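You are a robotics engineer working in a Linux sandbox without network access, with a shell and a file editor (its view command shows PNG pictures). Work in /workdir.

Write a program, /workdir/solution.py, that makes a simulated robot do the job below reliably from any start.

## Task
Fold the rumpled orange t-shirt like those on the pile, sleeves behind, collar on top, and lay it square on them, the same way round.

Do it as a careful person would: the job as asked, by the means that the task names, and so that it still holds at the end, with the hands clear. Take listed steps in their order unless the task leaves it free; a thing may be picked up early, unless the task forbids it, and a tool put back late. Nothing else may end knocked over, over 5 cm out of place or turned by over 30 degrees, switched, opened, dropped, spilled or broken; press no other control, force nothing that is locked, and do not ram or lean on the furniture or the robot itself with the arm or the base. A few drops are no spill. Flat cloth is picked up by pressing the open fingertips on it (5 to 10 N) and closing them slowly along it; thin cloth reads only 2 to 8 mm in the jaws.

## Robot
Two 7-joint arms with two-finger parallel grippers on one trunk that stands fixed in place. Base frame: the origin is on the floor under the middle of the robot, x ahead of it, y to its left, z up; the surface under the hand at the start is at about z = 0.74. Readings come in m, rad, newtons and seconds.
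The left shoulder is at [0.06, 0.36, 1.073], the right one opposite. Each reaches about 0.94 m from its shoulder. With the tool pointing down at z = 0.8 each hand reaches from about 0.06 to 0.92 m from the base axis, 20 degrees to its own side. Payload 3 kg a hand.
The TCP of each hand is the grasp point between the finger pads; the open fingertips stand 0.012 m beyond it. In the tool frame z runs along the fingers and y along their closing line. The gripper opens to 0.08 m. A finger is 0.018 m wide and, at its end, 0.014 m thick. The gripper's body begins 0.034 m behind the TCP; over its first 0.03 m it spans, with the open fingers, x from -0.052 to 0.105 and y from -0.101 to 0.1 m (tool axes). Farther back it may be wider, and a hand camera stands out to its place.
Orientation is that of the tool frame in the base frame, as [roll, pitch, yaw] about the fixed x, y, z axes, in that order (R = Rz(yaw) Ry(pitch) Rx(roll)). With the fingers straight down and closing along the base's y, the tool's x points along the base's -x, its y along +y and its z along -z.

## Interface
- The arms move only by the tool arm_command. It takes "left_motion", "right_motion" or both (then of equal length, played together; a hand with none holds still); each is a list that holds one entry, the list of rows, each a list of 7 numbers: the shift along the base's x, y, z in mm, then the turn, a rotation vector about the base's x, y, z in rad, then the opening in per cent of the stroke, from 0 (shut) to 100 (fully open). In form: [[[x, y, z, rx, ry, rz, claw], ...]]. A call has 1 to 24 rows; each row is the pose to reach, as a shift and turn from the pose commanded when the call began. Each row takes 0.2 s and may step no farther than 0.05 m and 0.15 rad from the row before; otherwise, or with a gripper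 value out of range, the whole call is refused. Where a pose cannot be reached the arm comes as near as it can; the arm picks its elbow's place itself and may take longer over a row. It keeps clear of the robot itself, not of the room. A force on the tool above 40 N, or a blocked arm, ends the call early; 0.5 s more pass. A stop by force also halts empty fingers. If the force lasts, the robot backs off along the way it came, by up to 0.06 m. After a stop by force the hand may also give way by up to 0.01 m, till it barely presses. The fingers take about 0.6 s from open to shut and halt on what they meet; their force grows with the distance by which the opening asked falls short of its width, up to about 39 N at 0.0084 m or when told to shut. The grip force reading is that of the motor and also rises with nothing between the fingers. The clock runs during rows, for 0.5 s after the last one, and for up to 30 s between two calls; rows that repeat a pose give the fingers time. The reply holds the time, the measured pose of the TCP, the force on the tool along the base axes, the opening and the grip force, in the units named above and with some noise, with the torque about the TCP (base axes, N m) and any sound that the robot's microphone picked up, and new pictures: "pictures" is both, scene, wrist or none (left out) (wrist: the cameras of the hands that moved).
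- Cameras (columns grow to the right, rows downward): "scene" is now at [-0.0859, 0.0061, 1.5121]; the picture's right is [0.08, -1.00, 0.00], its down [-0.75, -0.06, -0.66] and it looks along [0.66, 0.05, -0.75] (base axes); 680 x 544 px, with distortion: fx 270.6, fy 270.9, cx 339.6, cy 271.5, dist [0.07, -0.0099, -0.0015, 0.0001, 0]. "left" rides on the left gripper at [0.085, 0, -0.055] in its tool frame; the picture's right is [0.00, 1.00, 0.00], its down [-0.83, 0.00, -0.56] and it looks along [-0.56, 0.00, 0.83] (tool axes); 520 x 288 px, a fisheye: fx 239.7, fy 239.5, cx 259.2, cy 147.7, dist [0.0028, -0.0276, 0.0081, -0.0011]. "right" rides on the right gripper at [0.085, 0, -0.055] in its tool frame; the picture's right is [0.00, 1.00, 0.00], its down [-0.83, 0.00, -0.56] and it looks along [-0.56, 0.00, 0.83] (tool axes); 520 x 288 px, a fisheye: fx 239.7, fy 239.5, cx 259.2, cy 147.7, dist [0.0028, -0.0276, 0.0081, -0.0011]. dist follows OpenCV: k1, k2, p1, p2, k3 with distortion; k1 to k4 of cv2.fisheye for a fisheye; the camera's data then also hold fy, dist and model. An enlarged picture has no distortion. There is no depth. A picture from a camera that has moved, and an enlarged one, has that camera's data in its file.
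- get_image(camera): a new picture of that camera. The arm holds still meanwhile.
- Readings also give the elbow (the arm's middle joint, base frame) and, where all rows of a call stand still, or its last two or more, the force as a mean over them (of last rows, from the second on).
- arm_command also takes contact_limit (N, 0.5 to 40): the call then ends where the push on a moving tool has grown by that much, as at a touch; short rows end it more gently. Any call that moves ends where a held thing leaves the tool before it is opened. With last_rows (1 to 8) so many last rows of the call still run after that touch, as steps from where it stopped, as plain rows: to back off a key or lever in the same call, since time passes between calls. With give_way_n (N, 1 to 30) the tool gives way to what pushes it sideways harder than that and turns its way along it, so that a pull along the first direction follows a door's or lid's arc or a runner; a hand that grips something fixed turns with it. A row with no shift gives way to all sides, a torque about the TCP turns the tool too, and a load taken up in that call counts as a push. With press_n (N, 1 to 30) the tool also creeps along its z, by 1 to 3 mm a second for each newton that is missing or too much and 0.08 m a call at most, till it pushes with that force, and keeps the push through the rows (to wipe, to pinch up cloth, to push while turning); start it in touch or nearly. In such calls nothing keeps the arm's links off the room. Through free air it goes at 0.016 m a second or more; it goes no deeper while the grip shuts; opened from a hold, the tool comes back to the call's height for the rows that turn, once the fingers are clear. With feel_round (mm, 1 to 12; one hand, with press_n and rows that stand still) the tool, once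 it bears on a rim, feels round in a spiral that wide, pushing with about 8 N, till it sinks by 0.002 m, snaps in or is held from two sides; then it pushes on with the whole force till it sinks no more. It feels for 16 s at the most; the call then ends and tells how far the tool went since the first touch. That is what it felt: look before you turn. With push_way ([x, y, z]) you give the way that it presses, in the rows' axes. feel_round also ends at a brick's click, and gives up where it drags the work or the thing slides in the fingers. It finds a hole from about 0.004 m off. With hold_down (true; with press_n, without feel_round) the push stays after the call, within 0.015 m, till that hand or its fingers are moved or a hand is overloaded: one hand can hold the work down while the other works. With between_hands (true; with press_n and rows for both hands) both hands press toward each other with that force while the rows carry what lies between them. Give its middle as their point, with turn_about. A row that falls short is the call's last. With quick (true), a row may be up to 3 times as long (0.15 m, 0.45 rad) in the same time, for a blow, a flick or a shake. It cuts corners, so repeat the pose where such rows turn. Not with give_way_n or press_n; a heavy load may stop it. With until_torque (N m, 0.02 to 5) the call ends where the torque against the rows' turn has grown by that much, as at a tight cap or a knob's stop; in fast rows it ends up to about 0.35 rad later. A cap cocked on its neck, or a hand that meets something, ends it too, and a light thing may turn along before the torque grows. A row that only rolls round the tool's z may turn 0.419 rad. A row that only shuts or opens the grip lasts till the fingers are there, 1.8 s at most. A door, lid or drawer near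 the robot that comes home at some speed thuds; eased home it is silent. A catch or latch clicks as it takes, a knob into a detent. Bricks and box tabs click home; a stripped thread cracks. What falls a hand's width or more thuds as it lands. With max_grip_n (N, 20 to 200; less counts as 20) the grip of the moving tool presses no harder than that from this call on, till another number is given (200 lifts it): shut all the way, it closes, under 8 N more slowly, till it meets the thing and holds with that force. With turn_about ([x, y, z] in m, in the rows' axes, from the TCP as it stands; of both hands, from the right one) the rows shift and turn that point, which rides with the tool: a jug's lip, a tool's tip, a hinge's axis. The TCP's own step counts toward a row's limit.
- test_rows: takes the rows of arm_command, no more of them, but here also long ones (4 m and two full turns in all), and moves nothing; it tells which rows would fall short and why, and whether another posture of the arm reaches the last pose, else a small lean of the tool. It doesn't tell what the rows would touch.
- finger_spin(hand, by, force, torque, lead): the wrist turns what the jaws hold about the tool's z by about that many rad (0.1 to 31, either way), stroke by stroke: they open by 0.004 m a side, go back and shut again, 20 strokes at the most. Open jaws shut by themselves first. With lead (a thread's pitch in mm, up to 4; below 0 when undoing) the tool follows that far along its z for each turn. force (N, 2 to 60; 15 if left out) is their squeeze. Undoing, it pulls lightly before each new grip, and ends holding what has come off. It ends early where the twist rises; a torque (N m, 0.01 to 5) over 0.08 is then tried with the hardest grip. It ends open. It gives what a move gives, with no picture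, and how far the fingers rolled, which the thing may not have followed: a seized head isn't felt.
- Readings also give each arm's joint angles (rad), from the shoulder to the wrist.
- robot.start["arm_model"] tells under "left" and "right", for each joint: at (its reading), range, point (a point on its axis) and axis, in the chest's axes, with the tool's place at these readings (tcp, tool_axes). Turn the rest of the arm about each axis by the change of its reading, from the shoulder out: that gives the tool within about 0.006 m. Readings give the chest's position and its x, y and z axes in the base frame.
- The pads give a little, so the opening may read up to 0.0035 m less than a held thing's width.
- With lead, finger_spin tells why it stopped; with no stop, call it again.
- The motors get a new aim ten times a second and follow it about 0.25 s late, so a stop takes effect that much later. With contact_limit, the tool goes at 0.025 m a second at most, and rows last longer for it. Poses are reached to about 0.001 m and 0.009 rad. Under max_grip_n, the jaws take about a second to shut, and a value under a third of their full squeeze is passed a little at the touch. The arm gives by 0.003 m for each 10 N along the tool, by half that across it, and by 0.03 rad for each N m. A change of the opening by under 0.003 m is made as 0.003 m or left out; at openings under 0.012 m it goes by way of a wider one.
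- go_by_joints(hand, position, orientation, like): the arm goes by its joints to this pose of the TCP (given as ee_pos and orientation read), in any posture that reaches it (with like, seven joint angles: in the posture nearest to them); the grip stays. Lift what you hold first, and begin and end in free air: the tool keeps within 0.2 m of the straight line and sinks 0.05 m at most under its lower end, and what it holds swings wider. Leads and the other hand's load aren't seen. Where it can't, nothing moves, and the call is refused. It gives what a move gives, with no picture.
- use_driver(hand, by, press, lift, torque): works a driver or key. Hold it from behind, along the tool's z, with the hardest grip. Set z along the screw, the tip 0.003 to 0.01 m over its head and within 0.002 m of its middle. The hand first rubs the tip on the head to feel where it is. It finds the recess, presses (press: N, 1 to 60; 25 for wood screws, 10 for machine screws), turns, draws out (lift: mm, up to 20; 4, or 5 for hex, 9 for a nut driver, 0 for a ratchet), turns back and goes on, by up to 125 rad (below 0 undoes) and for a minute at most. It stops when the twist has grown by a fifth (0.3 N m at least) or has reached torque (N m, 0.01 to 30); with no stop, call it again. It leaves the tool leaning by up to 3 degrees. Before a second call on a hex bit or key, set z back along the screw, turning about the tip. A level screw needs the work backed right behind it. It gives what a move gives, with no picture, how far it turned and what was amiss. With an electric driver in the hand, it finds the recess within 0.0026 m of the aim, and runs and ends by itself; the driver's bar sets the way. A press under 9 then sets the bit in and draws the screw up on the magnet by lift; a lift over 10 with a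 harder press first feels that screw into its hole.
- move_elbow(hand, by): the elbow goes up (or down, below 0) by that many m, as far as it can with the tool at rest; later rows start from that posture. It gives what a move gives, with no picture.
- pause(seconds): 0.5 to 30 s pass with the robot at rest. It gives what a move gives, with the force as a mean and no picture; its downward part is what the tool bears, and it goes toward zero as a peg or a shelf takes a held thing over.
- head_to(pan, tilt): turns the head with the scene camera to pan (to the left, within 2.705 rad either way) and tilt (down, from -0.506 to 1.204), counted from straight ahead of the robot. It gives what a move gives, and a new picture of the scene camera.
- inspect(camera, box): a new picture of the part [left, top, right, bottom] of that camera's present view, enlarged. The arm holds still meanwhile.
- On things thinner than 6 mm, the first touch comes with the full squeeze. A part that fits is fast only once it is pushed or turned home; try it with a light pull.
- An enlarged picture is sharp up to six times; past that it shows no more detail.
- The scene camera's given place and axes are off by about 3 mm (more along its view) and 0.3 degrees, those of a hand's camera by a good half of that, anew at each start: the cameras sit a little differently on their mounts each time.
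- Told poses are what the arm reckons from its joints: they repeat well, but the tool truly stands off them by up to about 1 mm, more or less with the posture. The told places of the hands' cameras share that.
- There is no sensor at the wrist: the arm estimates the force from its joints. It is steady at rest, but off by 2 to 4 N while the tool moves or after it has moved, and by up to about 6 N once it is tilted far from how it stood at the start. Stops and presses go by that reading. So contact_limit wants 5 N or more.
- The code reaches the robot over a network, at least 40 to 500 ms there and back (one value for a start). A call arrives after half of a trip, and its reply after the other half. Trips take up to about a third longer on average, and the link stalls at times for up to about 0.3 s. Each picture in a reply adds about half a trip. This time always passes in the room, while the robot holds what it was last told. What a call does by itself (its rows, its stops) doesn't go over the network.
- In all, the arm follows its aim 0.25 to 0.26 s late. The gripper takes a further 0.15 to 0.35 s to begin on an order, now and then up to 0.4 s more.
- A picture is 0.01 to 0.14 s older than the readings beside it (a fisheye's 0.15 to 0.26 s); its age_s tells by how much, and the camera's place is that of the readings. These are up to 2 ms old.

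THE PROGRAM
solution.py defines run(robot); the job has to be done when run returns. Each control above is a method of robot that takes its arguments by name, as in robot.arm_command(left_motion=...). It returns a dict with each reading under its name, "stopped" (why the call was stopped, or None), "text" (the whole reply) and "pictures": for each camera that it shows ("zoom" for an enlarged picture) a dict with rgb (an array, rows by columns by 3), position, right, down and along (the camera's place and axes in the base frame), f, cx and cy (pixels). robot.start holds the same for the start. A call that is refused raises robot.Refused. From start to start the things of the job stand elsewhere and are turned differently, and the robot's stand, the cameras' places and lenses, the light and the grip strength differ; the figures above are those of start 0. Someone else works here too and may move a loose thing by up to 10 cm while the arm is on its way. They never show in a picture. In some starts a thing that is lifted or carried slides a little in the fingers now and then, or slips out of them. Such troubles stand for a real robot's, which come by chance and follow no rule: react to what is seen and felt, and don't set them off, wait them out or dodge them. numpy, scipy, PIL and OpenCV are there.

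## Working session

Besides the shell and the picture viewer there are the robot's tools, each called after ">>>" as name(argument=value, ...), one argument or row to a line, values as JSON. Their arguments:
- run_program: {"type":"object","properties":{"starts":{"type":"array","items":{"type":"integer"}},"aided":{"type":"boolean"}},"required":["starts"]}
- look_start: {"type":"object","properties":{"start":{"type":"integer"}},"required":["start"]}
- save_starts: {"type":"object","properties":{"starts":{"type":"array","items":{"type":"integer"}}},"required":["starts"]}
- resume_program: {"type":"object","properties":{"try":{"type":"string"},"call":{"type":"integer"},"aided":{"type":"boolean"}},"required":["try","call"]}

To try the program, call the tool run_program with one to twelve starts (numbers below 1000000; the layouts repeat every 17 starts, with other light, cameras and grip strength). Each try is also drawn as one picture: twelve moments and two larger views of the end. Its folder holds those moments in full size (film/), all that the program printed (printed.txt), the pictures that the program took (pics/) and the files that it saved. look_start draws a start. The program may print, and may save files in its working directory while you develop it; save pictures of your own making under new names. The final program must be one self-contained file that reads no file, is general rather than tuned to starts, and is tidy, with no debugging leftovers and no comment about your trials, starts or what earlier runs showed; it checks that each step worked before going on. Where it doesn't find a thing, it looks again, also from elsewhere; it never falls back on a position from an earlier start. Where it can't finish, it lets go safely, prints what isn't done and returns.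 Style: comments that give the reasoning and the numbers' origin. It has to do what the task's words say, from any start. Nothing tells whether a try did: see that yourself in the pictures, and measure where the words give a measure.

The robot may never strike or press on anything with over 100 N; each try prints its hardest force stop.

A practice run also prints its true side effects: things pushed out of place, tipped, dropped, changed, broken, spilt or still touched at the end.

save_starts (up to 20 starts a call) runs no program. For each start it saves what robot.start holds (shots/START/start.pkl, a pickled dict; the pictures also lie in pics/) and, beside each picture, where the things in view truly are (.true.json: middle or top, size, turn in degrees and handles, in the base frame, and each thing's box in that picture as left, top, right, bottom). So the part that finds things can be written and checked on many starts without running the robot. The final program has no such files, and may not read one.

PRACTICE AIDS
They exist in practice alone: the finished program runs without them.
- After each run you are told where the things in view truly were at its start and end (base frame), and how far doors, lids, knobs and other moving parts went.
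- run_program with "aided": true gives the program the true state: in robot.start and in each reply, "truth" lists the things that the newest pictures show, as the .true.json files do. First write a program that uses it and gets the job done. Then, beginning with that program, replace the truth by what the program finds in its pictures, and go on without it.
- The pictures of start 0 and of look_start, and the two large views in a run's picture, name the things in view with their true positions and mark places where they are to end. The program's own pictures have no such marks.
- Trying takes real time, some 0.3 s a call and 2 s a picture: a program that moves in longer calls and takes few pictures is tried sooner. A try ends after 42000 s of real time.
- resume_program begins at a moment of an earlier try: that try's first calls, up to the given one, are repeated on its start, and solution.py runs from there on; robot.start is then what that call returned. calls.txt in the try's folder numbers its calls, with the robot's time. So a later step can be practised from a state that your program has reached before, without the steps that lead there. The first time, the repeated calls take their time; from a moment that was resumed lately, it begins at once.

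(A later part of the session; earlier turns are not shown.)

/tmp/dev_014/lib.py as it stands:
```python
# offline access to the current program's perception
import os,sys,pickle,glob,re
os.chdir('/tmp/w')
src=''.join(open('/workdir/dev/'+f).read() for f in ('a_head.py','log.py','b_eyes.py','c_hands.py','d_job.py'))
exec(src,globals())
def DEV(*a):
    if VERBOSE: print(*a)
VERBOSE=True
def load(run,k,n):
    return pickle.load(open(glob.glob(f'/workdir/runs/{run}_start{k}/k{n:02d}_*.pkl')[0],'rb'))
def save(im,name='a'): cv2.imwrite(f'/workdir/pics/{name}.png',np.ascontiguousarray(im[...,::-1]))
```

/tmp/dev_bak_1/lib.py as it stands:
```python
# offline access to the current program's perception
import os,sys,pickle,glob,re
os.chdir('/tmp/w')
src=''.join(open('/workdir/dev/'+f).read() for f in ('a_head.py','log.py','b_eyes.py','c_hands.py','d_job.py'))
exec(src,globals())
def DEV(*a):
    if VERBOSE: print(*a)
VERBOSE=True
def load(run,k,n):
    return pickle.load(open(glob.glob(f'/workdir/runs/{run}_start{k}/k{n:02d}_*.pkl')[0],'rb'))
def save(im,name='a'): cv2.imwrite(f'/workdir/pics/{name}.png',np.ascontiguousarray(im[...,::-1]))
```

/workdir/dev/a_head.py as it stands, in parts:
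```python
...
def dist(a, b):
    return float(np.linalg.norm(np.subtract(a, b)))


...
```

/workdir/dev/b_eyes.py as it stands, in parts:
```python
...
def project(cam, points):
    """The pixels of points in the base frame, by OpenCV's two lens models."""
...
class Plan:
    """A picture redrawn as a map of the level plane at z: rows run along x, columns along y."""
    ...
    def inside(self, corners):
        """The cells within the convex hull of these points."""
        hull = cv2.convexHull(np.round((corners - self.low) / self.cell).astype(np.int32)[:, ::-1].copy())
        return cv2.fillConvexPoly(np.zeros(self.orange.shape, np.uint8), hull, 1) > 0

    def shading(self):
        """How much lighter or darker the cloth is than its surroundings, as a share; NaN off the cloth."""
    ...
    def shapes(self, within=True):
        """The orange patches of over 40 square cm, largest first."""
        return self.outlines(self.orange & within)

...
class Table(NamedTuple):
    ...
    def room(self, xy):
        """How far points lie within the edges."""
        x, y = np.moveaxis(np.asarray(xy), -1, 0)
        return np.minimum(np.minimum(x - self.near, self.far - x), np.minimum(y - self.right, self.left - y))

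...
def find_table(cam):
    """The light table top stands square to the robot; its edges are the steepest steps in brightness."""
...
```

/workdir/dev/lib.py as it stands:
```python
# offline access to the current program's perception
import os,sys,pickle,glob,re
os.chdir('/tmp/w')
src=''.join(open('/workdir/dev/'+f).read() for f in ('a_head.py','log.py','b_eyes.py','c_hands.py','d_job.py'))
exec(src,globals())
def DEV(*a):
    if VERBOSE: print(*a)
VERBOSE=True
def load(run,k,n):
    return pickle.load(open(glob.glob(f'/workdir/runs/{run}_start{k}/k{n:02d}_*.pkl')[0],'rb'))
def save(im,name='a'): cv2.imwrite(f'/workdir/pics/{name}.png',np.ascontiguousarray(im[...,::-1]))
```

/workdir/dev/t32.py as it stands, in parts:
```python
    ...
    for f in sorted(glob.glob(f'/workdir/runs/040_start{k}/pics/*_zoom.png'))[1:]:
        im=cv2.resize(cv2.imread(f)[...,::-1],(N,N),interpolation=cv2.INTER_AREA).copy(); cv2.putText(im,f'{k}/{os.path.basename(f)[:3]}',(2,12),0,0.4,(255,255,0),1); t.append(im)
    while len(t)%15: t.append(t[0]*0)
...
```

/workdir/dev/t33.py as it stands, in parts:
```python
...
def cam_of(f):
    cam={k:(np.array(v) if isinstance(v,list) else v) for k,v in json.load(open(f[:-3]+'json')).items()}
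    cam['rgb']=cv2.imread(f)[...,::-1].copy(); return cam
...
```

```bash
cd /workdir; cat dev/d_job.py
```

```text
# ---------------------------------------------------------------- the job

BITE = 0.034         # cloth that a pinch gathers from the edge: the 16 mm inset and half of the opening
HANG = 0.392         # the strip's length under the fingertips: the shirt's at the shoulders, less most of a bite
HALF_HOLD = 0.074    # half of the least distance at which two upright hands clear each other
SPLAY = 0.28         # hands that lean apart by this angle leave room between the arms and keep the strip's sides shut
ROUNDING = np.array([0.003, 0.007])  # the pile's rounded sides and ends lie this much farther out than they are seen
HEM_HOLD = 0.045     # pinched this far up from the hem, a side still takes its corner along
HANG_V = 0.085       # where over the pile the strip first hangs: 2 cm within the collar's end, so that the hem stays hidden
ATTEMPTS = 4         # so often the shirt is folded at the most
ROUNDS = 45          # and so often in all it is picked up to be spread out


class Job(Worker):
    """Unfolding, folding and laying on the pile."""

    def __init__(self, robot):
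        super().__init__(robot)
        self.attempts = ATTEMPTS
        self.faults = []
        self.rounds = ROUNDS
        self.laid = []       # the ways in which the shirt has been laid down since it last lay flat
        self.loaded = False  # whether the shirt may lie on the pile

    @property
    def rise(self):
        """The pile's height over the table."""
        return self.pile.top - self.top

    # ------------------------------------------------------------ unfolding

    def spread_out(self):
        """Gets the shirt flat and face down at the site, collar toward the robot; returns its outline and frame."""
        failed = []
        while self.rounds > 0:
            shape = self.look()
            room = self.make_room(shape)
            flat = shape.flat_frame()
            in_place = room and flat is not None and self.at_site(flat)
            if in_place and shape.print_centre() is None:
                self.laid = []
                return shape, flat
            self.rounds -= 1
            # In an untouched heap, folds mimic a sleeve's outline.
            sleeve = shape.sleeve() if self.laid else None
            kind, grips, turn = self.choose_hold(shape, sleeve, failed) if room and not in_place else ("rope", None, 0)
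            DEV("HOLD", kind, round(turn, 2), "face up" if in_place else "", "sleeve" if sleeve else "")  #DEV
            count = len(self.laid)
            try:
                if grips:
                    self.pinch(grips, 0.004 if kind == "hem" else 0.008)
                    self.lay_flat(kind, turn)
                elif in_place and not failed:
                    # It lies face up. The wearer's left must come to the right hand, where a rope's held end goes.
                    self.lay_rope(shape.edge(flat, -1, SLEEVE_V), "sleeve rope")
                elif sleeve and "rope" not in failed:
                    self.lay_rope(sleeve[0], "sleeve rope")
                else:
                    # What hung lowest is a true tip of the shirt. After failures, another side is tried.
                    free_end = self.site.angle + (math.pi / 2 if self.laid[-1:] == ["rope"] else 0)
                    self.lay_rope(self.true_tip(shape, way(free_end + 2.0 * (failed.count("rope") // 2))))
            except Mishap as mishap:
                DEV("MISHAP", mishap)  #DEV
                self.recover()
            failed = [] if len(self.laid) > count else failed + [kind]
        raise GiveUp("the shirt could not be spread out")

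    def at_site(self, frame):
        """Whether the shirt lies near enough to the site for the hands to reach all its folds."""
        turn = wrap(frame.angle - self.site.angle - math.pi)
        return abs(turn) < 0.3 and dist(frame.place([0, LENGTH]), self.site.origin) < 0.07

    def choose_hold(self, shape, sleeve, failed):
        """The best two-handed hold that the outline offers, its grips and the turn that squares it; else a rope."""
        across = normal(way(self.site.angle))
        ends = [shape.tip(across), shape.tip(-across)]
        done = self.laid
        holds = [("hem", shape.hem_corners())]
        DEV("   rope length", round(dist(ends[0].xy, ends[1].xy), 3)) if done and "rope" in done[-1] else 0  #DEV
        if done[-1:] == ["sleeve rope"] or done[-2:] == ["rope"] * 2:
            holds.append(("ends", ends))
        elif done[-1:] == ["rope"]:
            # A rope from a sleeve to the opposite hem corner is 0.47 m long, one from the collar 0.41 m.
            holds.append(("ends", dist(ends[0].xy, ends[1].xy) > 0.44 and ends))
        elif sleeve:
            # Across from a sleeve lies the other one or, 0.5 m off, a hem corner; what is nearer is a fold.
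            holds.append(("sleeves", dist(sleeve[0].xy, sleeve[1].xy) > 0.39 and sleeve))
        elif done[-1:] == ["ends"]:
            # The ends were a sleeve and the opposite hem corner. The other sleeve hung lowest and now lies
            # farthest out; of the two ends, its fellow is the one farther from it.
            far = shape.tip(way(self.site.angle))
            holds.append(("sleeves", [far, max(ends, key=lambda end: dist(end.xy, far.xy))]))
        for kind, spots in holds:
            if not spots or failed.count(kind) > 1 or done[-3:] == [kind] * 3:
                continue
            line = unit(spots[0].xy - spots[1].xy)
            turn = wrap(heading(across) - heading(line if line[1] > 0 else -line))
            # With one hand behind the other, the arms would meet.
            grips = self.grip_pair(spots, turn=turn) if abs(line[1]) > 0.3 else None
            if grips:
                return kind, grips, turn
        return "rope", None, 0

    def true_tip(self, shape, toward):
        """The cloth's tip on one side. The scene camera casts high folds over it, so a hand's camera looks too."""
        plan = shape.plan
        xy = shape.tip(toward).xy - toward * 0.05
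        hand = next((h for h in HANDS if self.viewpoints(h, [xy], self.top)), None)
        if hand is None:
            return shape.tip(toward)
        cam = self.look_down(hand, [xy], self.top)[0]
        KEEP("tip", cam=cam, lo=xy - 0.2, hi=xy + 0.2)  #DEV
        top_view = Plan(cam, plan.z, plan.low, plan.xy[-1, -1] + plan.cell / 2)
        unseen = ~top_view.seen | (np.linalg.norm(plan.xy - xy, axis=-1) > 0.14)
        return (plan.shapes(shape.mask & (top_view.orange | unseen)) or [shape])[0].tip(toward)

    def lay_rope(self, spot, kind="rope", rise=0.0):
        """Hangs the shirt from one point and lays it out in a line, which puts the point farthest from it at the other end."""
        # The left hand lays the better rope, but over the pile it would meet the right arm.
        options = [(grip.cost + 1.5 * (hand == ("left" if self.loaded else "right")), hand, grip)
                   for hand in HANDS if clear_of_parked(hand, spot.xy) for grip in self.grips(hand, spot, rise=rise)[:1]]
        if not options:
            raise Mishap("the cloth's tip is out of reach")
        _, hand, grip = min(options, key=lambda o: o[0])
        DEV("ROPE", hand, spot.xy.round(3), spot.inward.round(2))  #DEV
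        self.park([h for h in HANDS if h != hand])
        self.pinch({hand: grip}, 0.02 if rise else 0.01)
        self.trail(hand, kind)

    def trail(self, hand, kind="rope"):
        """Lays down what one hand holds, which hangs about 0.5 m long.

        The left hand lays a rope across the site, the held end to the right. The right hand would
        meet the left arm on that path, so it draws a tail along the site, the free end far out.
        """
        arms, site = self.arms, self.site
        now = arms.pose[hand].pos
        # Cloth on the pile is lifted nearly free first, so as not to drag the top shirt along.
        self.carry({hand: arms.aim(hand, at(now, max(now[2], self.top + (0.45 if self.loaded else 0.15))))})
        across = hand == "left" and not self.loaded
        line = site.place([(u, 0.15) for u in np.arange(0.28, -0.24, -0.02)] if across
                          else [(0, v) for v in np.arange(0.44, 0.05, -0.02)])
        line = line[self.pile.beyond(line) > 0.08]
        start = next((xy for xy in line if in_reach(hand, self.above(xy, 0.53))), line[-1])
        ahead = unit(line[-1] - line[0]) * 0.06
        path = [(start, 0.53), (start + ahead, 0.42), (line[-1] - ahead, 0.05), (line[-1], 0.02)]
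        self.carry(*({hand: arms.aim(hand, self.above(xy, height))} for xy, height in path))
        self.let_go([hand])
        self.laid.append(kind if across else "tail")

    def lay_flat(self, kind, turn):
        """Hangs the shirt between both hands and draws it out on the site, so that friction smooths it."""
        arms, site = self.arms, self.site
        yaw = {h: arms.pose[h].yaw + turn for h in HANDS}
        width = dist(arms.pose["left"].pos, arms.pose["right"].pos)

        def line(v, height, lean=(0.0, 0.0)):
            return {h: arms.aim(h, self.above(site.place([SIDE[h] * width / 2, v]), height), yaw[h], lean=lean) for h in HANDS}

        def out_to(v, height):
            lines = [line(v - back, height) for back in np.arange(0, 0.15, 0.01)]
            return next((poses for poses in lines if all(in_reach(h, poses[h].pos) for h in HANDS)), lines[-1])

        self.carry({h: arms.aim(h, arms.pose[h].pos + UP * 0.12) for h in HANDS})
        # Each path starts with the lower end just free and slants down, dragging it some 5 cm.
        if kind == "hem":
            back = -way(site.angle)
            path = [line(0.15, 0.46), line(-0.06, 0.44, back * 0.5), line(0.35, 0.06), line(LENGTH - 0.024, 0.012)]
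        else:
            self.carry(line(0.25, 0.42))
            # The hands draw apart till the cloth is taut; no two of its tips are farther apart than this.
            width = 0.56
            arms.try_move({**line(0.25, 0.42), "step": 0.01}, contact_limit=6)
            self.check_held(HANDS)
            width = dist(arms.pose["left"].pos, arms.pose["right"].pos) - 0.012
            path = [line(0.25, 0.42), out_to(0.47, 0.38), line(0.14, 0.05), line(0.09, 0.012)]
        self.carry(*path)
        self.let_go(HANDS)
        self.laid.append(kind)

    def recover(self):
        """Parks the hands after a miss, slip or stop. Cloth that still hangs is laid down first."""
        arms = self.arms
        hanging = [h for h in HANDS if arms.holds(h) and arms.pose[h].pos[2] > self.top + 0.1][:1]
        try:
            self.let_go([h for h in HANDS if h not in hanging])
            if hanging:
                self.trail(hanging[0])
        except Mishap:
            self.free_hands()

    def free_hands(self):
        """Opens and parks one hand at a time, so that neither is in the other's way."""
        for hand in 2 * sorted(HANDS, key=lambda h: -self.arms.pose[h].pos[2]):
            try:
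                self.let_go([hand])
            except Mishap:
                self.arms.raise_elbow(hand)

    # ------------------------------------------------------------ folding

    def fold_in(self, hand, spot, frame, lying, line, arch):
        """Carries the side's edge on an arch from a spot to the mirror image, about u = line, of where it lay flat."""
        arms = self.arms
        grips = self.grips(hand, spot, askew=0.9)
        self.pinch(grips and {hand: grips[0]})
        u, v = frame.own(lying.xy)
        start, end = arms.pose[hand].pos[:2], frame.place([math.copysign(1, u) * (2 * line - (abs(u) - BITE)), v])
        crown = arch * dist(start, end)
        arc = [self.above(start + (end - start) * (1 - math.cos(t)) / 2, 0.003 + 0.003 * t + crown * math.sin(t))
               for t in np.linspace(0, math.pi, 8)[1:]]
        self.carry(*({hand: arms.aim(hand, pos)} for pos in arc))
        self.let_go([hand])
        return self.look()

    def fold_sides(self, flat, frame):
        """Folds both sides onto the back, each first at the hem and then by its sleeve; returns the strip's outline."""
        shape = flat
        # The folds go where the pile's sides are; at the hem 3 mm farther in, so that it hides under the collar half.
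        line = self.pile.size[0] / 2 + 0.001
        hem_line = line - 0.004
        for hand in HANDS:
            side = -SIDE[hand]
            edge = shape.edge(frame, side, HEM_HOLD)
            shape = self.fold_in(hand, edge, frame, edge, hem_line, 0.5)
            # That has drawn the sleeve some 2 cm toward the hem. A flat arch keeps it from lifting the body.
            sleeve = shape.edge(frame, side, SLEEVE_V - 0.022)
            shape = self.fold_in(hand, sleeve, frame, flat.edge(frame, side, SLEEVE_V), line, 0.33)
            # The sleeve's pull may have flipped the hem's corner open again.
            opened = shape.edge(frame, side, HEM_HOLD)
            if abs(frame.own(opened.xy)[0]) > line + 0.02:
                DEV("REFOLD", hand, frame.own(opened.xy).round(3))  #DEV
                shape = self.fold_in(hand, opened, frame, edge, hem_line, 0.5)
        widths = np.array([[abs(frame.own(shape.edge(frame, side, v).xy)[0]) for v in np.linspace(0.03, 0.38, 8)]
                           for side in (-1, 1)])
        DEV("strip", (widths * 1000).round().astype(int).tolist())  #DEV
        # The limits are 1 cm over the 2.5 cm allowed, since the last fold gathers the shoulders by that much.
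        self.require(np.ptp(widths, axis=1).max() < 0.032 and abs(widths.sum(0).max() - self.pile.size[0]) < 0.035,
                     "the sides aren't folded straight")
        return shape

    def bar(self, frame, u, v, height, half, splay=SPLAY, back=0.0, tilt=(0.0, 0.0)):
        """Both hands' poses side by side, the jaws closing along v.

        back tips the fingers toward the robot; tilt sets the left hand ahead and higher.
        """
        poses = {}
        for hand in HANDS:
            side = SIDE[hand]
            yaw = frame.angle - side * math.pi / 2
            pos = self.above(frame.place([u + side * half, v + side * tilt[0] / 2]), height + side * tilt[1] / 2)
            poses[hand] = self.arms.aim(hand, pos, yaw, lean=way(yaw) * splay - way(frame.angle) * back)
        return poses

    def lift_strip(self, strip, frame):
        """Hangs the strip from its shoulders; returns the frame under the hands and half of their distance."""
        # The folding may have bent the strip, so the axis is taken anew from its collar half.
        middles = [(strip.edge(frame, 1, v).xy + strip.edge(frame, -1, v).xy) / 2 for v in (0.37, 0.35, 0.33, 0.2, 0.16, 0.12)]
        axis = Frame(np.mean(middles[:3], 0), heading(np.mean(middles[3:], 0) - np.mean(middles[:3], 0)))
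        uv = axis.own(strip.rim)
        # Close to the shoulders' corners, the pinches take in the folded sides too, which would else swing open.
        half = max(HALF_HOLD, np.ptp(uv[uv[:, 1] < 0, 0]) / 2 - 0.022)
        across = axis._replace(angle=axis.angle + math.pi / 2)
< truncated lines 264-267 >
...xis.angle) * 0.67, 0) for h, p in poses.items()}, 0.007, 0.0021)
        DEV("lift", round(half, 3), round(v, 3), round(np.ptp(uv[uv[:, 1] < 0, 0]), 3), round(wrap(axis.angle - frame.angle - math.pi), 3), [self.arms.gap(h) for h in HANDS])  #DEV
        under = Frame(axis.place([0, v + 0.26]), axis.angle)
        # Going toward the hem peels the strip off the table. Drawn apart, the shoulders take the sag out of the front.
        taut = half + 0.01
        self.carry(self.bar(under, 0, -0.2, 0.1, half, 0), self.bar(under, 0, -0.11, 0.27, half, 0.7 * SPLAY),
                   self.bar(under, 0, 0, self.rise + HANG + 0.025, taut))
        for hand in HANDS:
            self.arms.raise_elbow(hand)
        return under, taut

    def hem_offset(self, under):
        """How far to the left the hanging strip's lower end is, once it has stopped swinging."""
        self.arms.move({**self.arms.pose, "rows": 4})
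        shape = self.look()
        # The outline is cast back from the table onto the upright plane through the hands.
        eye = shape.plan.cam["position"]
        near, rim = under.own(eye[:2]), under.own(shape.rim)
        z = eye[2] + near[1] / (near[1] - rim[:, 1]) * (shape.plan.z - eye[2])
        # The strip's sides curl back, about 25 mm behind that plane.
        u = near[0] + (near[1] - 0.025) / (near[1] - rim[:, 1]) * (rim[:, 0] - near[0])
        low = u[z < z.min() + 0.08]
        DEV("lower end", round((low.min() + low.max()) / 2, 3), "width", round(np.ptp(low), 3), "z", round(z.min() - self.top, 3))  #DEV
        self.check_held(HANDS)
        # A shut strip ends 3 to 6 cm over the table and curls to about 0.14 m; a side that isn't held hangs lower and wider.
        self.require(z.min() > self.top + 0.015 and np.ptp(low) < 0.172, "a side of the strip has swung open")
        return (low.min() + low.max()) / 2

    def fold_onto_pile(self, strip, frame):
        """Draws the hem half out on the pile and lays the collar half over it."""
        under, half = self.lift_strip(strip, frame)
        hanging = self.rise + HANG + 0.025
        # Unequal bites hang the strip askew. Raising a hand moves the hem about 1.5 times as far to its side.
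        tilt = np.clip(-self.hem_offset(under) / 2, -0.012, 0.012)
        self.carry(self.bar(under, 0, 0, hanging, half, tilt=(0, tilt)))
        # The side that was folded last curls in farther, by some 8 mm.
        aside = -self.hem_offset(under) - 0.004
        SNAP(self, under)  #DEV
        pile = self.pile.frame
        self.loaded = True
        above = self.bar(pile, aside, HANG_V, hanging, half, tilt=(0, tilt))
        self.carry(above, {**above, "rows": 3})
        REL(self, "hang")  #DEV
        # Going down toward the pile's near end drags the hem a little, which smooths that half. Each point is
        # (v from the hanging place, height, lean back); the hem comes to lie 0.187 m beyond the third.
        path = ((-0.01, HANG, 0.0), (-0.138, 0.33, 0.2), (-0.185, 0.3, 0.25), (-0.198, 0.22, 0.25))
        self.carry(*({**self.bar(pile, aside * height / HANG, HANG_V + v, self.rise + height, half, back=back, tilt=(0, tilt)),
                      "step": 0.03} for v, height, back in path))
        REL(self, "drawn")  #DEV
        # The collar half swings over on an arc about the fold, and the hands land a bite short of the pile's end.
        # They come 1 cm nearer to each other on the way, so that the sides tuck in, and tip back with the cloth.
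        radius, land = 0.171, 0.068
        arc = zip(np.linspace(0, math.pi / 2, 5), (0, 0.01, 0.01, 0.01, 0.005))
        self.carry(*(self.bar(pile, 0, land - radius * (1 - math.sin(t)), self.rise + 0.022 + 0.15 * math.cos(t), half - slack,
                              back=0.25 + 0.2 * math.sin(t), tilt=(tilt * math.sin(t), tilt * math.cos(t))) for t, slack in arc))
        REL(self, "landed")  #DEV
        # The sweep unrolls what the jaws had gathered.
        self.let_go(HANDS, sweep=way(pile.angle) * 0.03)
        REL(self, "end")  #DEV

    def stroke(self):
        """Strokes the chest toward the collar with two fingertips, from between the print and the collar.

        That draws out a pleat. The push is half that of a pinch, and the stroke as long as the cloth in a pleat.
        """
        arms, pile = self.arms, self.pile.frame

        def pose(height):
            return {"right": arms.aim("right", self.above(pile.place([0, 0.025]), self.rise + height), pile.angle, 45)}

        arms.move(pose(0.15), pose(0.05), {**pose(0.025), "rows": 2})
        self.press(["right"], 4)
        DEV("   stroke at", round(arms.pose["right"].pos[2] - TIP - self.pile.top, 4), arms.force("right"))  #DEV
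        end = arms.pose["right"].shifted(at(way(pile.angle) * 0.018, 0))
        arms.move({"right": end, "rows": 5}, press_n=4, push_way=[0, 0, -1])
        arms.move({"right": arms.pose["right"].shifted(UP * 0.02), "rows": 2}, pose(0.15))

    def check_on_pile(self):
        """Judges the shirt by its outline, its print and its shading; a pleat is stroked out."""
        pile = self.pile
        for bearable in (1.15, 1.35, math.inf):
            laid = self.measure_folded(pile.frame, pile.top + 0.03)
            uv = pile.frame.own(laid.rim)
            shift = pile.frame.own(laid.print_at) - pile.frame.own(pile.print_at)
            # A pleat or a rolled collar shades the chest about twice as strongly as the pile's; smooth cloth up to 1.4 times.
            rough = laid.shading / pile.shading
            DEV("laid", "low", uv.min(0).round(3), "high", uv.max(0).round(3), "shift", shift.round(3), "top", round(laid.top - pile.top, 3), "out", pile.beyond(laid.rim).max().round(3), "shading", round(laid.shading, 3), round(pile.shading, 3))  #DEV
            REL(self, "laid")  #DEV
            # A stroke moves the print about 1 cm toward the collar; a shirt that lies far that way is stroked only at need.
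            if rough < max(bearable, 1.5 * (shift[1] > 0.012)):
                break
            DEV("STROKE")  #DEV
            self.stroke()
        self.require(laid.top > pile.top + 0.008, "the shirt doesn't lie on the pile")
        self.require((abs(uv) < pile.size / 2 + ROUNDING + 0.015).all(), "the shirt sticks out over the pile")
        # Shirt and pile have one colour, so edges that lie back can't be seen. The fold lies back by half the print's shift.
        self.require(np.ptp(uv[:, 0]) < pile.size[0] + 2 * ROUNDING[0] + 0.022 and (abs(shift) < (0.02, 0.03)).all(),
                     "the shirt doesn't lie square on the pile")
        self.require(rough < 1.5, "the shirt's chest or collar isn't smooth")

    # ------------------------------------------------------------ the pile

    def fence(self, frame, side, bend, gap=0.0, height=0.0):
        """The right hand's pose with its open fingers along the foot of the pile, to push it toward that side of u.

        Both fingers bear alike when they stand off the middle by the path's bend times the square
        of the pile's friction radius, 8 cm. The lean keeps the gripper's body over the shirts.
        """
        lean = 0.15 if side > 0 else 0.45
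        xy = frame.place([-side * (self.pile.size[0] / 2 + ROUNDING[0] + TIP + gap), side * 0.08**2 * bend])
        pos = self.above(xy, 0.003 + height + tilt_rise(lean))
        return Pose(pos, frame.angle + math.pi / 2, side * normal(way(frame.angle)) * lean, 100)

    def loading_place(self, strip):
        """Where both hands can work over the pile: at its home, or the nearest place that it can be slid to."""
        home = self.home

        def cost(length, bend):
            frame = home.slid(length, length * bend)
            pile = self.pile.moved(frame)
            far = stretch("left", frame.place([HALF_HOLD, HANG_V]))
            # Up to 0.76 m the left hand reaches with its splay alone; beyond that it has to lean more and more.
            total = 0.25 * length + 0.03 * abs(length * bend) + 0.02 * (length > 0) + over(far - 0.76) + 5 * over(far - 0.82)
            # With the pile turned far, one hand would stand behind the other.
            total += 0.3 * over(abs(frame.angle - 0.15) - 0.43)
            # Raised over the near end, the right hand may come 6 cm nearer to its shoulder than at the table.
            total += 5 * over(CRAMPED - 0.06 - stretch("right", frame.place([-HALF_HOLD, -0.12])))
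            total += 5 * over(0.03 - self.table.room(pile.corners()).min())
            for share in np.linspace(0, 1, 4):
                passing = self.pile.moved(home.slid(share * length, share * length * bend))
                total += 5 * over(0.04 - passing.beyond(strip.rim).min())
                for side in (1, -1) if length else ():
                    pose = self.fence(passing.frame, side, bend)
                    total += 5 * over(CRAMPED - 0.02 - stretch("right", pose.pos)) + (not reaches("right", pose.pos, pose.lean))
            return total

        # Pushed from its side, the pile follows arcs down to a radius of 0.22 m.
        options = [(0.0, 0.0)] + [(length, bend) for length in np.arange(0.06, 0.41, 0.02) for bend in np.arange(-4.5, 4.6, 0.5)]
        length, bend = min(options, key=lambda o: cost(*o))
        DEV("loading", round(length, 2), bend, round(cost(length, bend), 3), "far", stretch("left", home.slid(length, length * bend).place([HALF_HOLD, 0.085])).round(3))  #DEV
        return home.slid(length, length * bend)

    def slide_pile(self, goal):
        """Pushes the pile to a frame, always square to its side, since a slanting push slips; then measures it."""
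        start = self.pile.frame
        length = dist(start.origin, goal.origin)
        if abs(start.own(goal.origin)[0]) < 0.025:
            return
        side = np.sign(start.own(goal.origin)[0])
        bend = wrap(goal.angle - start.angle) / length
        curve = interpolate.CubicHermiteSpline([0, 1], [start.origin, goal.origin],
                                               [side * normal(way(f.angle)) * length for f in (start, goal)])
        frames = [Frame(curve(s), heading(-side * normal(curve(s, 1)))) for s in np.linspace(0, 1, 9)]

        def pose(frame, *offsets):
            return {"right": self.fence(frame, side, bend, *offsets)}

        self.arms.move(pose(start, 0.025, 0.15), pose(start, 0.025, 0.03), {**pose(start, 0.025), "rows": 2})
        self.arms.move({**pose(start), "step": 0.012}, *({**pose(f), "step": 0.02} for f in frames[1:]),
                       pose(goal), pose(goal, 0.025), pose(goal, 0.025, 0.12))
        self.pile = self.pile.moved(goal)
        self.measure_pile()

    def measure_pile(self):
        """Takes the pile's place anew; a shirt that lies on it would falsify its size and height."""
        seen = self.measure_folded(self.pile.frame, self.pile.top)
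        self.pile = self.pile.moved(seen.frame) if self.loaded else seen
        self.park(["right"])

    def make_room(self, shape):
        """Slides the pile to its siding, unless the shirt lies in the way; tells whether it is there."""
        off = self.pile.frame.own(self.siding.origin)[0]
        if off > -0.035:
            return True
        if min(pile.beyond(shape.rim).min() for pile in (self.pile, self.pile.moved(self.siding))) < 0.06:
            return False
        self.slide_pile(self.siding)
        return True

    def fetch_pile(self, strip):
        """The left hand seldom reaches the pile where it stands, so the pile comes nearer for the last fold."""
        self.measure_pile()
        self.slide_pile(self.loading_place(strip))

    def return_pile(self):
        """Slides the pile home; a second, straight push makes up for what the first fell short."""
        self.slide_pile(self.home)
        self.slide_pile(self.pile.frame.slid(self.pile.frame.own(self.home.origin)[0], 0))
        self.park()
        # A thing counts as out of place from 5 cm or 30 degrees on.
        if dist(self.pile.frame.origin, self.home.origin) > 0.045 or abs(wrap(self.pile.frame.angle - self.home.angle)) > 0.45:
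            raise Mishap("it didn't follow the hand")

    def take_off_pile(self):
        """Lifts a badly laid shirt off the pile: by what hangs down to the table, else by its chest."""
        pile = self.pile
        self.park()
        wide = self.overview()
        fallen = [shape for shape in wide.shapes(self.beside_pile(wide)) if shape.area > 0.015]
        if fallen:
            self.lay_rope(fallen[0].tip(unit(fallen[0].centre - pile.frame.origin)), rise=0.001)
        else:
            self.lay_rope(Spot(pile.frame.place([0.04, 0.06]), -way(pile.frame.angle), False), rise=self.rise)
        self.loaded = False
        self.measure_pile()

    # ------------------------------------------------------------ the whole job

    def require(self, good, fault):
        """A fault starts the job anew; in the last attempt it is only noted."""
        if not good:
            DEV("FAULT", fault)  #DEV
            if self.attempts > 0:
                raise Mishap(fault)
            self.faults.append(fault)

    def attempt(self):
        if self.site is None:
            self.survey()
        if self.loaded:
            self.take_off_pile()
        shape, frame = self.spread_out()
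        DEV("FLAT", self.arms.reading["t"])  #DEV
        strip = self.fold_sides(shape, frame)
        self.fetch_pile(strip)
        self.fold_onto_pile(strip, frame)
        self.check_on_pile()

    def do(self):
        """Makes attempts until one ends without a mishap."""
        while True:
            self.attempts -= 1
            try:
                return self.attempt()
            except Mishap as mishap:
                DEV("RESTART", mishap)  #DEV
                self.recover()
                if self.attempts == 0:
                    raise
                print("Starting anew:", mishap)


def REL(job, name):  #DEV
    if not _TRUTH[0] or not _PILE[0]: return  #DEV
    t = _TRUTH[0]; xy, yaw, _ = _PILE[0][0]; f = Frame(np.array(xy), math.radians(yaw + 90))  #DEV
    DEV("REL", name, [(*f.own(np.array(q[:2])).round(3).tolist(), round(q[2] - 0.782, 3)) for q in t["own_corners"] + [t["neck"]]], "top", t["top_z"], _PILE[0])  #DEV


def SNAP(job, under):  #DEV
    uv = project(job.eyes.scene, [at(under.place([d, 0]), z) for d in (-0.17, 0.17) for z in (0.77, 1.24)])  #DEV
    KEEP("raw", cam=job.arms.robot.inspect(camera="scene", box=[int(v) for v in np.r_[np.maximum(uv.min(0), 0), uv.max(0)]])["pictures"]["zoom"])  #DEV


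def run(robot):
    job = Job(robot)
    try:
        job.do()
    except (Mishap, GiveUp) as reason:
        print("Not done:", reason)
        DEV("NOT DONE", reason)  #DEV
        job.free_hands()
    try:
        if job.home is not None:
            job.return_pile()
    except Mishap as reason:
        print("Not done: the pile may not be back in its place:", reason)
        job.free_hands()
    for fault in job.faults:
        print("Not done neatly:", fault)
```

```bash
cd /workdir/dev; ls ../runs/041_start119 ../runs/041_start119/film; sed -n 262,270p d_job.py; cat > t36.py <<'E'
from t33 import *
rows=[]; N=236
for run,k in (('041',119),('041',122),('041',123),('041',116),('040',109),('041',120),('041',115)):
    t=[]
    for f in sorted(glob.glob(f'/workdir/runs/{run}_start{k}/pics/*_zoom.png'))[-8:]:
        im=cv2.imread(f)[...,::-1]; s=N/max(im.shape[:2]); im=cv2.resize(im,None,fx=s,fy=s,interpolation=cv2.INTER_AREA)
        c=np.zeros((N,N,3),np.uint8); c[:im.shape[0],:im.shape[1]]=im[:N,:N]
        cv2.putText(c,f'{k}/{os.path.basename(f)[:3]}',(2,12),0,0.45,(255,255,0),1); t.append(c)
    rows.append(np.hstack(t))
save(np.vstack(rows),'b')
E
python t36.py; nproc; uptime
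```

```text
../runs/041_start119:
calls.txt
film
film.png
pics
printed.txt
solution.py

../runs/041_start119/film:
00_0s.png
01_10s.png
02_38s.png
03_53s.png
04_72s.png
05_93s.png
06_107s.png
07_121s.png
08_136s.png
09_160s.png
10_189s.png
11_225s.png
        half = max(HALF_HOLD, np.ptp(uv[uv[:, 1] < 0, 0]) / 2 - 0.022)
        across = axis._replace(angle=axis.angle + math.pi / 2)
        v = np.mean([axis.own(strip.edge(across, 1, u).xy)[1] for u in (half, -half)])
        # Jaws 42 mm open, the outer fingertip just off the edge, take a bite deep enough for all layers.
        poses = self.bar(axis, 0, v + 0.019, 0, half, 0)
        self.pinch({h: Grip(p._replace(claw=52), way(axis.angle) * 0.67, 0) for h, p in poses.items()}, 0.007, 0.0021)
        DEV("lift", round(half, 3), round(v, 3), round(np.ptp(uv[uv[:, 1] < 0, 0]), 3), round(wrap(axis.angle - frame.angle - math.pi), 3), [self.arms.gap(h) for h in HANDS])  #DEV
        under = Frame(axis.place([0, v + 0.26]), axis.angle)
        # Going toward the hem peels the strip off the table. Drawn apart, the shoulders take the sag out of the front.
2
 14:48:03 up 1 day, 14:05,  0 users,  load average: 0.00, 0.00, 0.00
```

View /workdir/pics/b.png

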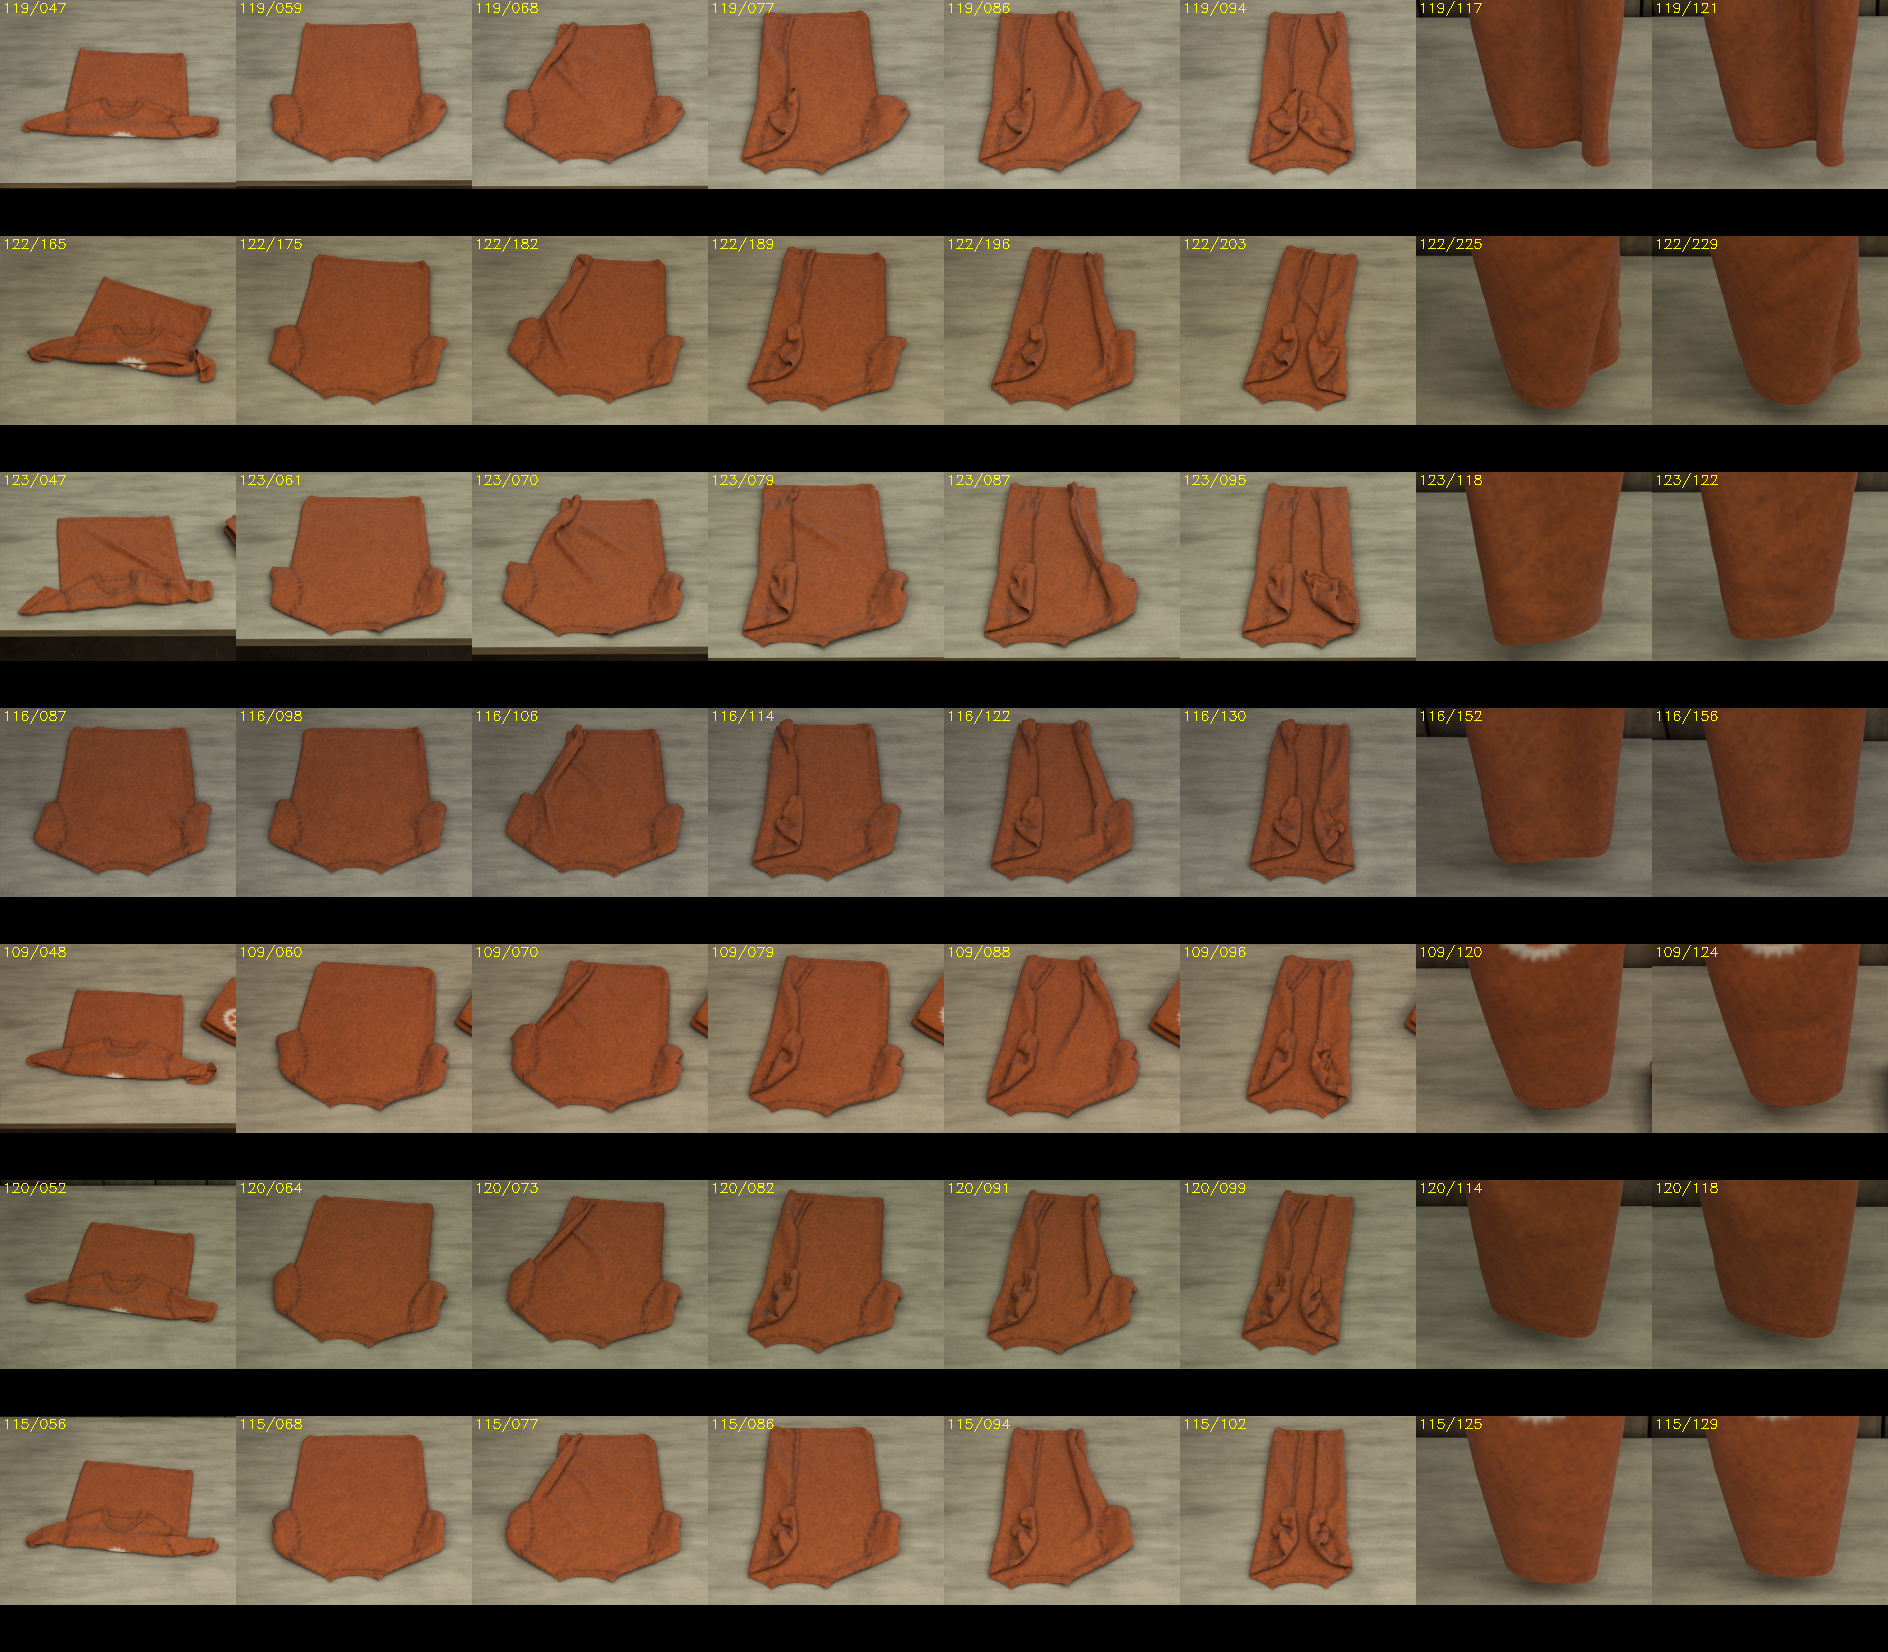

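```bash
cd /workdir/dev; ls ../runs | cut -d_ -f1 | sort | uniq -c | tr '\n' ' '; echo; sed -n 108,125p ../runs/041_start119/calls.txt | cut -c1-200; cat ../runs/041_start119/pics/117_zoom.json; ls ../runs/041_start119/pics | sed -n 1,200p | tr '\n' ' '
```

```text
      1 002       6 003      12 004       1 005       1 006       1 007       1 008       1 009       1 010       1 011       1 012       1 013      12 014       5 015       1 016      12 017       1 018       1 019       1 020       1 021       1 022       1 023      12 024       1 025       1 026       1 027       1 028       1 029      12 030       1 031       1 032       1 033      12 034      12 035      12 036      12 037      12 038       1 039      12 040      12 041 
108 209.0 s arm_command
109 209.1 s get_image
110 214.1 s arm_command
111 217.9 s arm_command
112 221.9 s arm_command
113 221.9 s get_image
114 223.7 s arm_command
115 223.8 s get_image
116 225.4 s arm_command
{"position": [-0.0868, -0.0001, 1.5103], "right": [-0.0017, -1.0, 0.0], "down": [-0.7649, 0.0013, -0.6441], "along": [0.6441, -0.0011, -0.7649], "f": 2348.6, "cx": 519.4, "cy": 642.5, "age_s": 0.073}000_left.json 000_left.png 000_right.json 000_right.png 000_scene.json 000_scene.png 001_scene.json 001_scene.png 003_scene.json 003_scene.png 011_right.json 011_right.png 013_right.json 013_right.png 015_zoom.json 015_zoom.png 016_scene.json 016_scene.png 017_zoom.json 017_zoom.png 019_left.json 019_left.png 031_scene.json 031_scene.png 032_zoom.json 032_zoom.png 046_scene.json 046_scene.png 047_zoom.json 047_zoom.png 058_scene.json 058_scene.png 059_zoom.json 059_zoom.png 067_scene.json 067_scene.png 068_zoom.json 068_zoom.png 076_scene.json 076_scene.png 077_zoom.json 077_zoom.png 085_scene.json 085_scene.png 086_zoom.json 086_zoom.png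 093_scene.json 093_scene.png 094_zoom.json 094_zoom.png 096_right.json 096_right.png 098_right.json 098_right.png 104_right.json 104_right.png 107_right.json 107_right.png 116_scene.json 116_scene.png 117_zoom.json 117_zoom.png 120_scene.json 120_scene.png 121_zoom.json 121_zoom.png 129_right.json 129_right.png 131_right.json 131_right.png 136_right.json 136_right.png 138_right.json 138_right.png 
```

```bash
cd /workdir/dev; cat > t37.py <<'E'
from t33 import *
import lib; lib.VERBOSE=False
out=[]
for run in ('036','037','038','040','041'):
  for d in sorted(glob.glob(f'/workdir/runs/{run}_start*'),key=lambda d:int(d.split('start')[1])):
    k=int(d.split('start')[1]); fs=sorted(glob.glob(d+'/pics/*_zoom.png'))
    table=None
    for f in fs[1:]:
        n=int(os.path.basename(f)[:3]); sf=f'{d}/pics/{n-1:03d}_scene.png'
        if not os.path.exists(sf): continue
        im=cv2.imread(f)[:3].astype(float); o=(im[...,2]-im[...,1])/(im[...,2]+im[...,1]+12)>.17
        if o.mean()<.3: continue
        sc=cam_of(sf); table=table or find_table(sc); t=table
        wide=Plan(sc,.743,(t.near-.04,t.right),(t.far-.015,t.left),.004)
        cam=cam_of(f); uv=project(cam,np.dstack([wide.xy,np.full(wide.xy.shape[:2],.743)]))
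        mid=np.linalg.norm(uv-np.array(cam['rgb'].shape[1::-1])/2,axis=-1); c=wide.xy.reshape(-1,2)[mid.argmin()]
        s=min(wide.shapes(),key=lambda s:dist(s.centre,c))
        P=Plan(cam,.743,s.points.min(0)-.04,s.points.max(0)+.04); ss=P.shapes(t.room(P.xy)>-.04)
        if not ss: continue
        out.append(dict(run=run,k=k,n=n,f=f,shape=ss[0]))
pickle.dump(out,open('/tmp/w/hang.pkl','wb')); print(len(out))
E
time python t37.py; cat > t38.py <<'E'
from t33 import *
H=pickle.load(open('/tmp/w/hang.pkl','rb'))
tiles=[]
for i,h in enumerate(H):
    if i+1<len(H) and H[i+1]['k']==h['k'] and H[i+1]['run']==h['run'] and H[i+1]['n']-h['n']<7: continue
    s=h['shape']; P=s.plan
    sh=P.shading(); m=ndimage.binary_erosion(s.mask&P.seen,iterations=8)
    sd=np.nanstd(sh[m]); q=np.nanpercentile(abs(sh[m]),99)
    hull=P.inside(s.rim); bay=(ndimage.distance_transform_edt(hull)*P.cell)[~s.mask].max()
    im=P.rgb[::-1,::-1].copy(); N=190; sc=N/max(im.shape[:2]); im=cv2.resize(im,None,fx=sc,fy=sc,interpolation=cv2.INTER_AREA)
    c=np.zeros((N,N,3),np.uint8); c[:im.shape[0],:im.shape[1]]=np.clip(im[:N,:N]*1.25,0,255)
    cv2.putText(c,f"{h['run']}/{h['k']}/{h['n']}",(2,12),0,0.45,(255,255,0),1); cv2.putText(c,f"sd{sd*1000:.0f} q{q*1000:.0f} bay{bay*1000:.0f}",(2,28),0,0.5,(255,255,255),1)
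    tiles.append((q,c))
tiles=[c for _,c in sorted(tiles,key=lambda t:-t[0])]
print(len(tiles))
while len(tiles)%10: tiles.append(tiles[0]*0)
save(np.vstack([np.hstack(tiles[i:i+10]) for i in range(0,len(tiles),10)]))
E
python t38.py
```

```text
126
65
real	0m20.117s
user	0m16.489s
sys	0m1.359s
```

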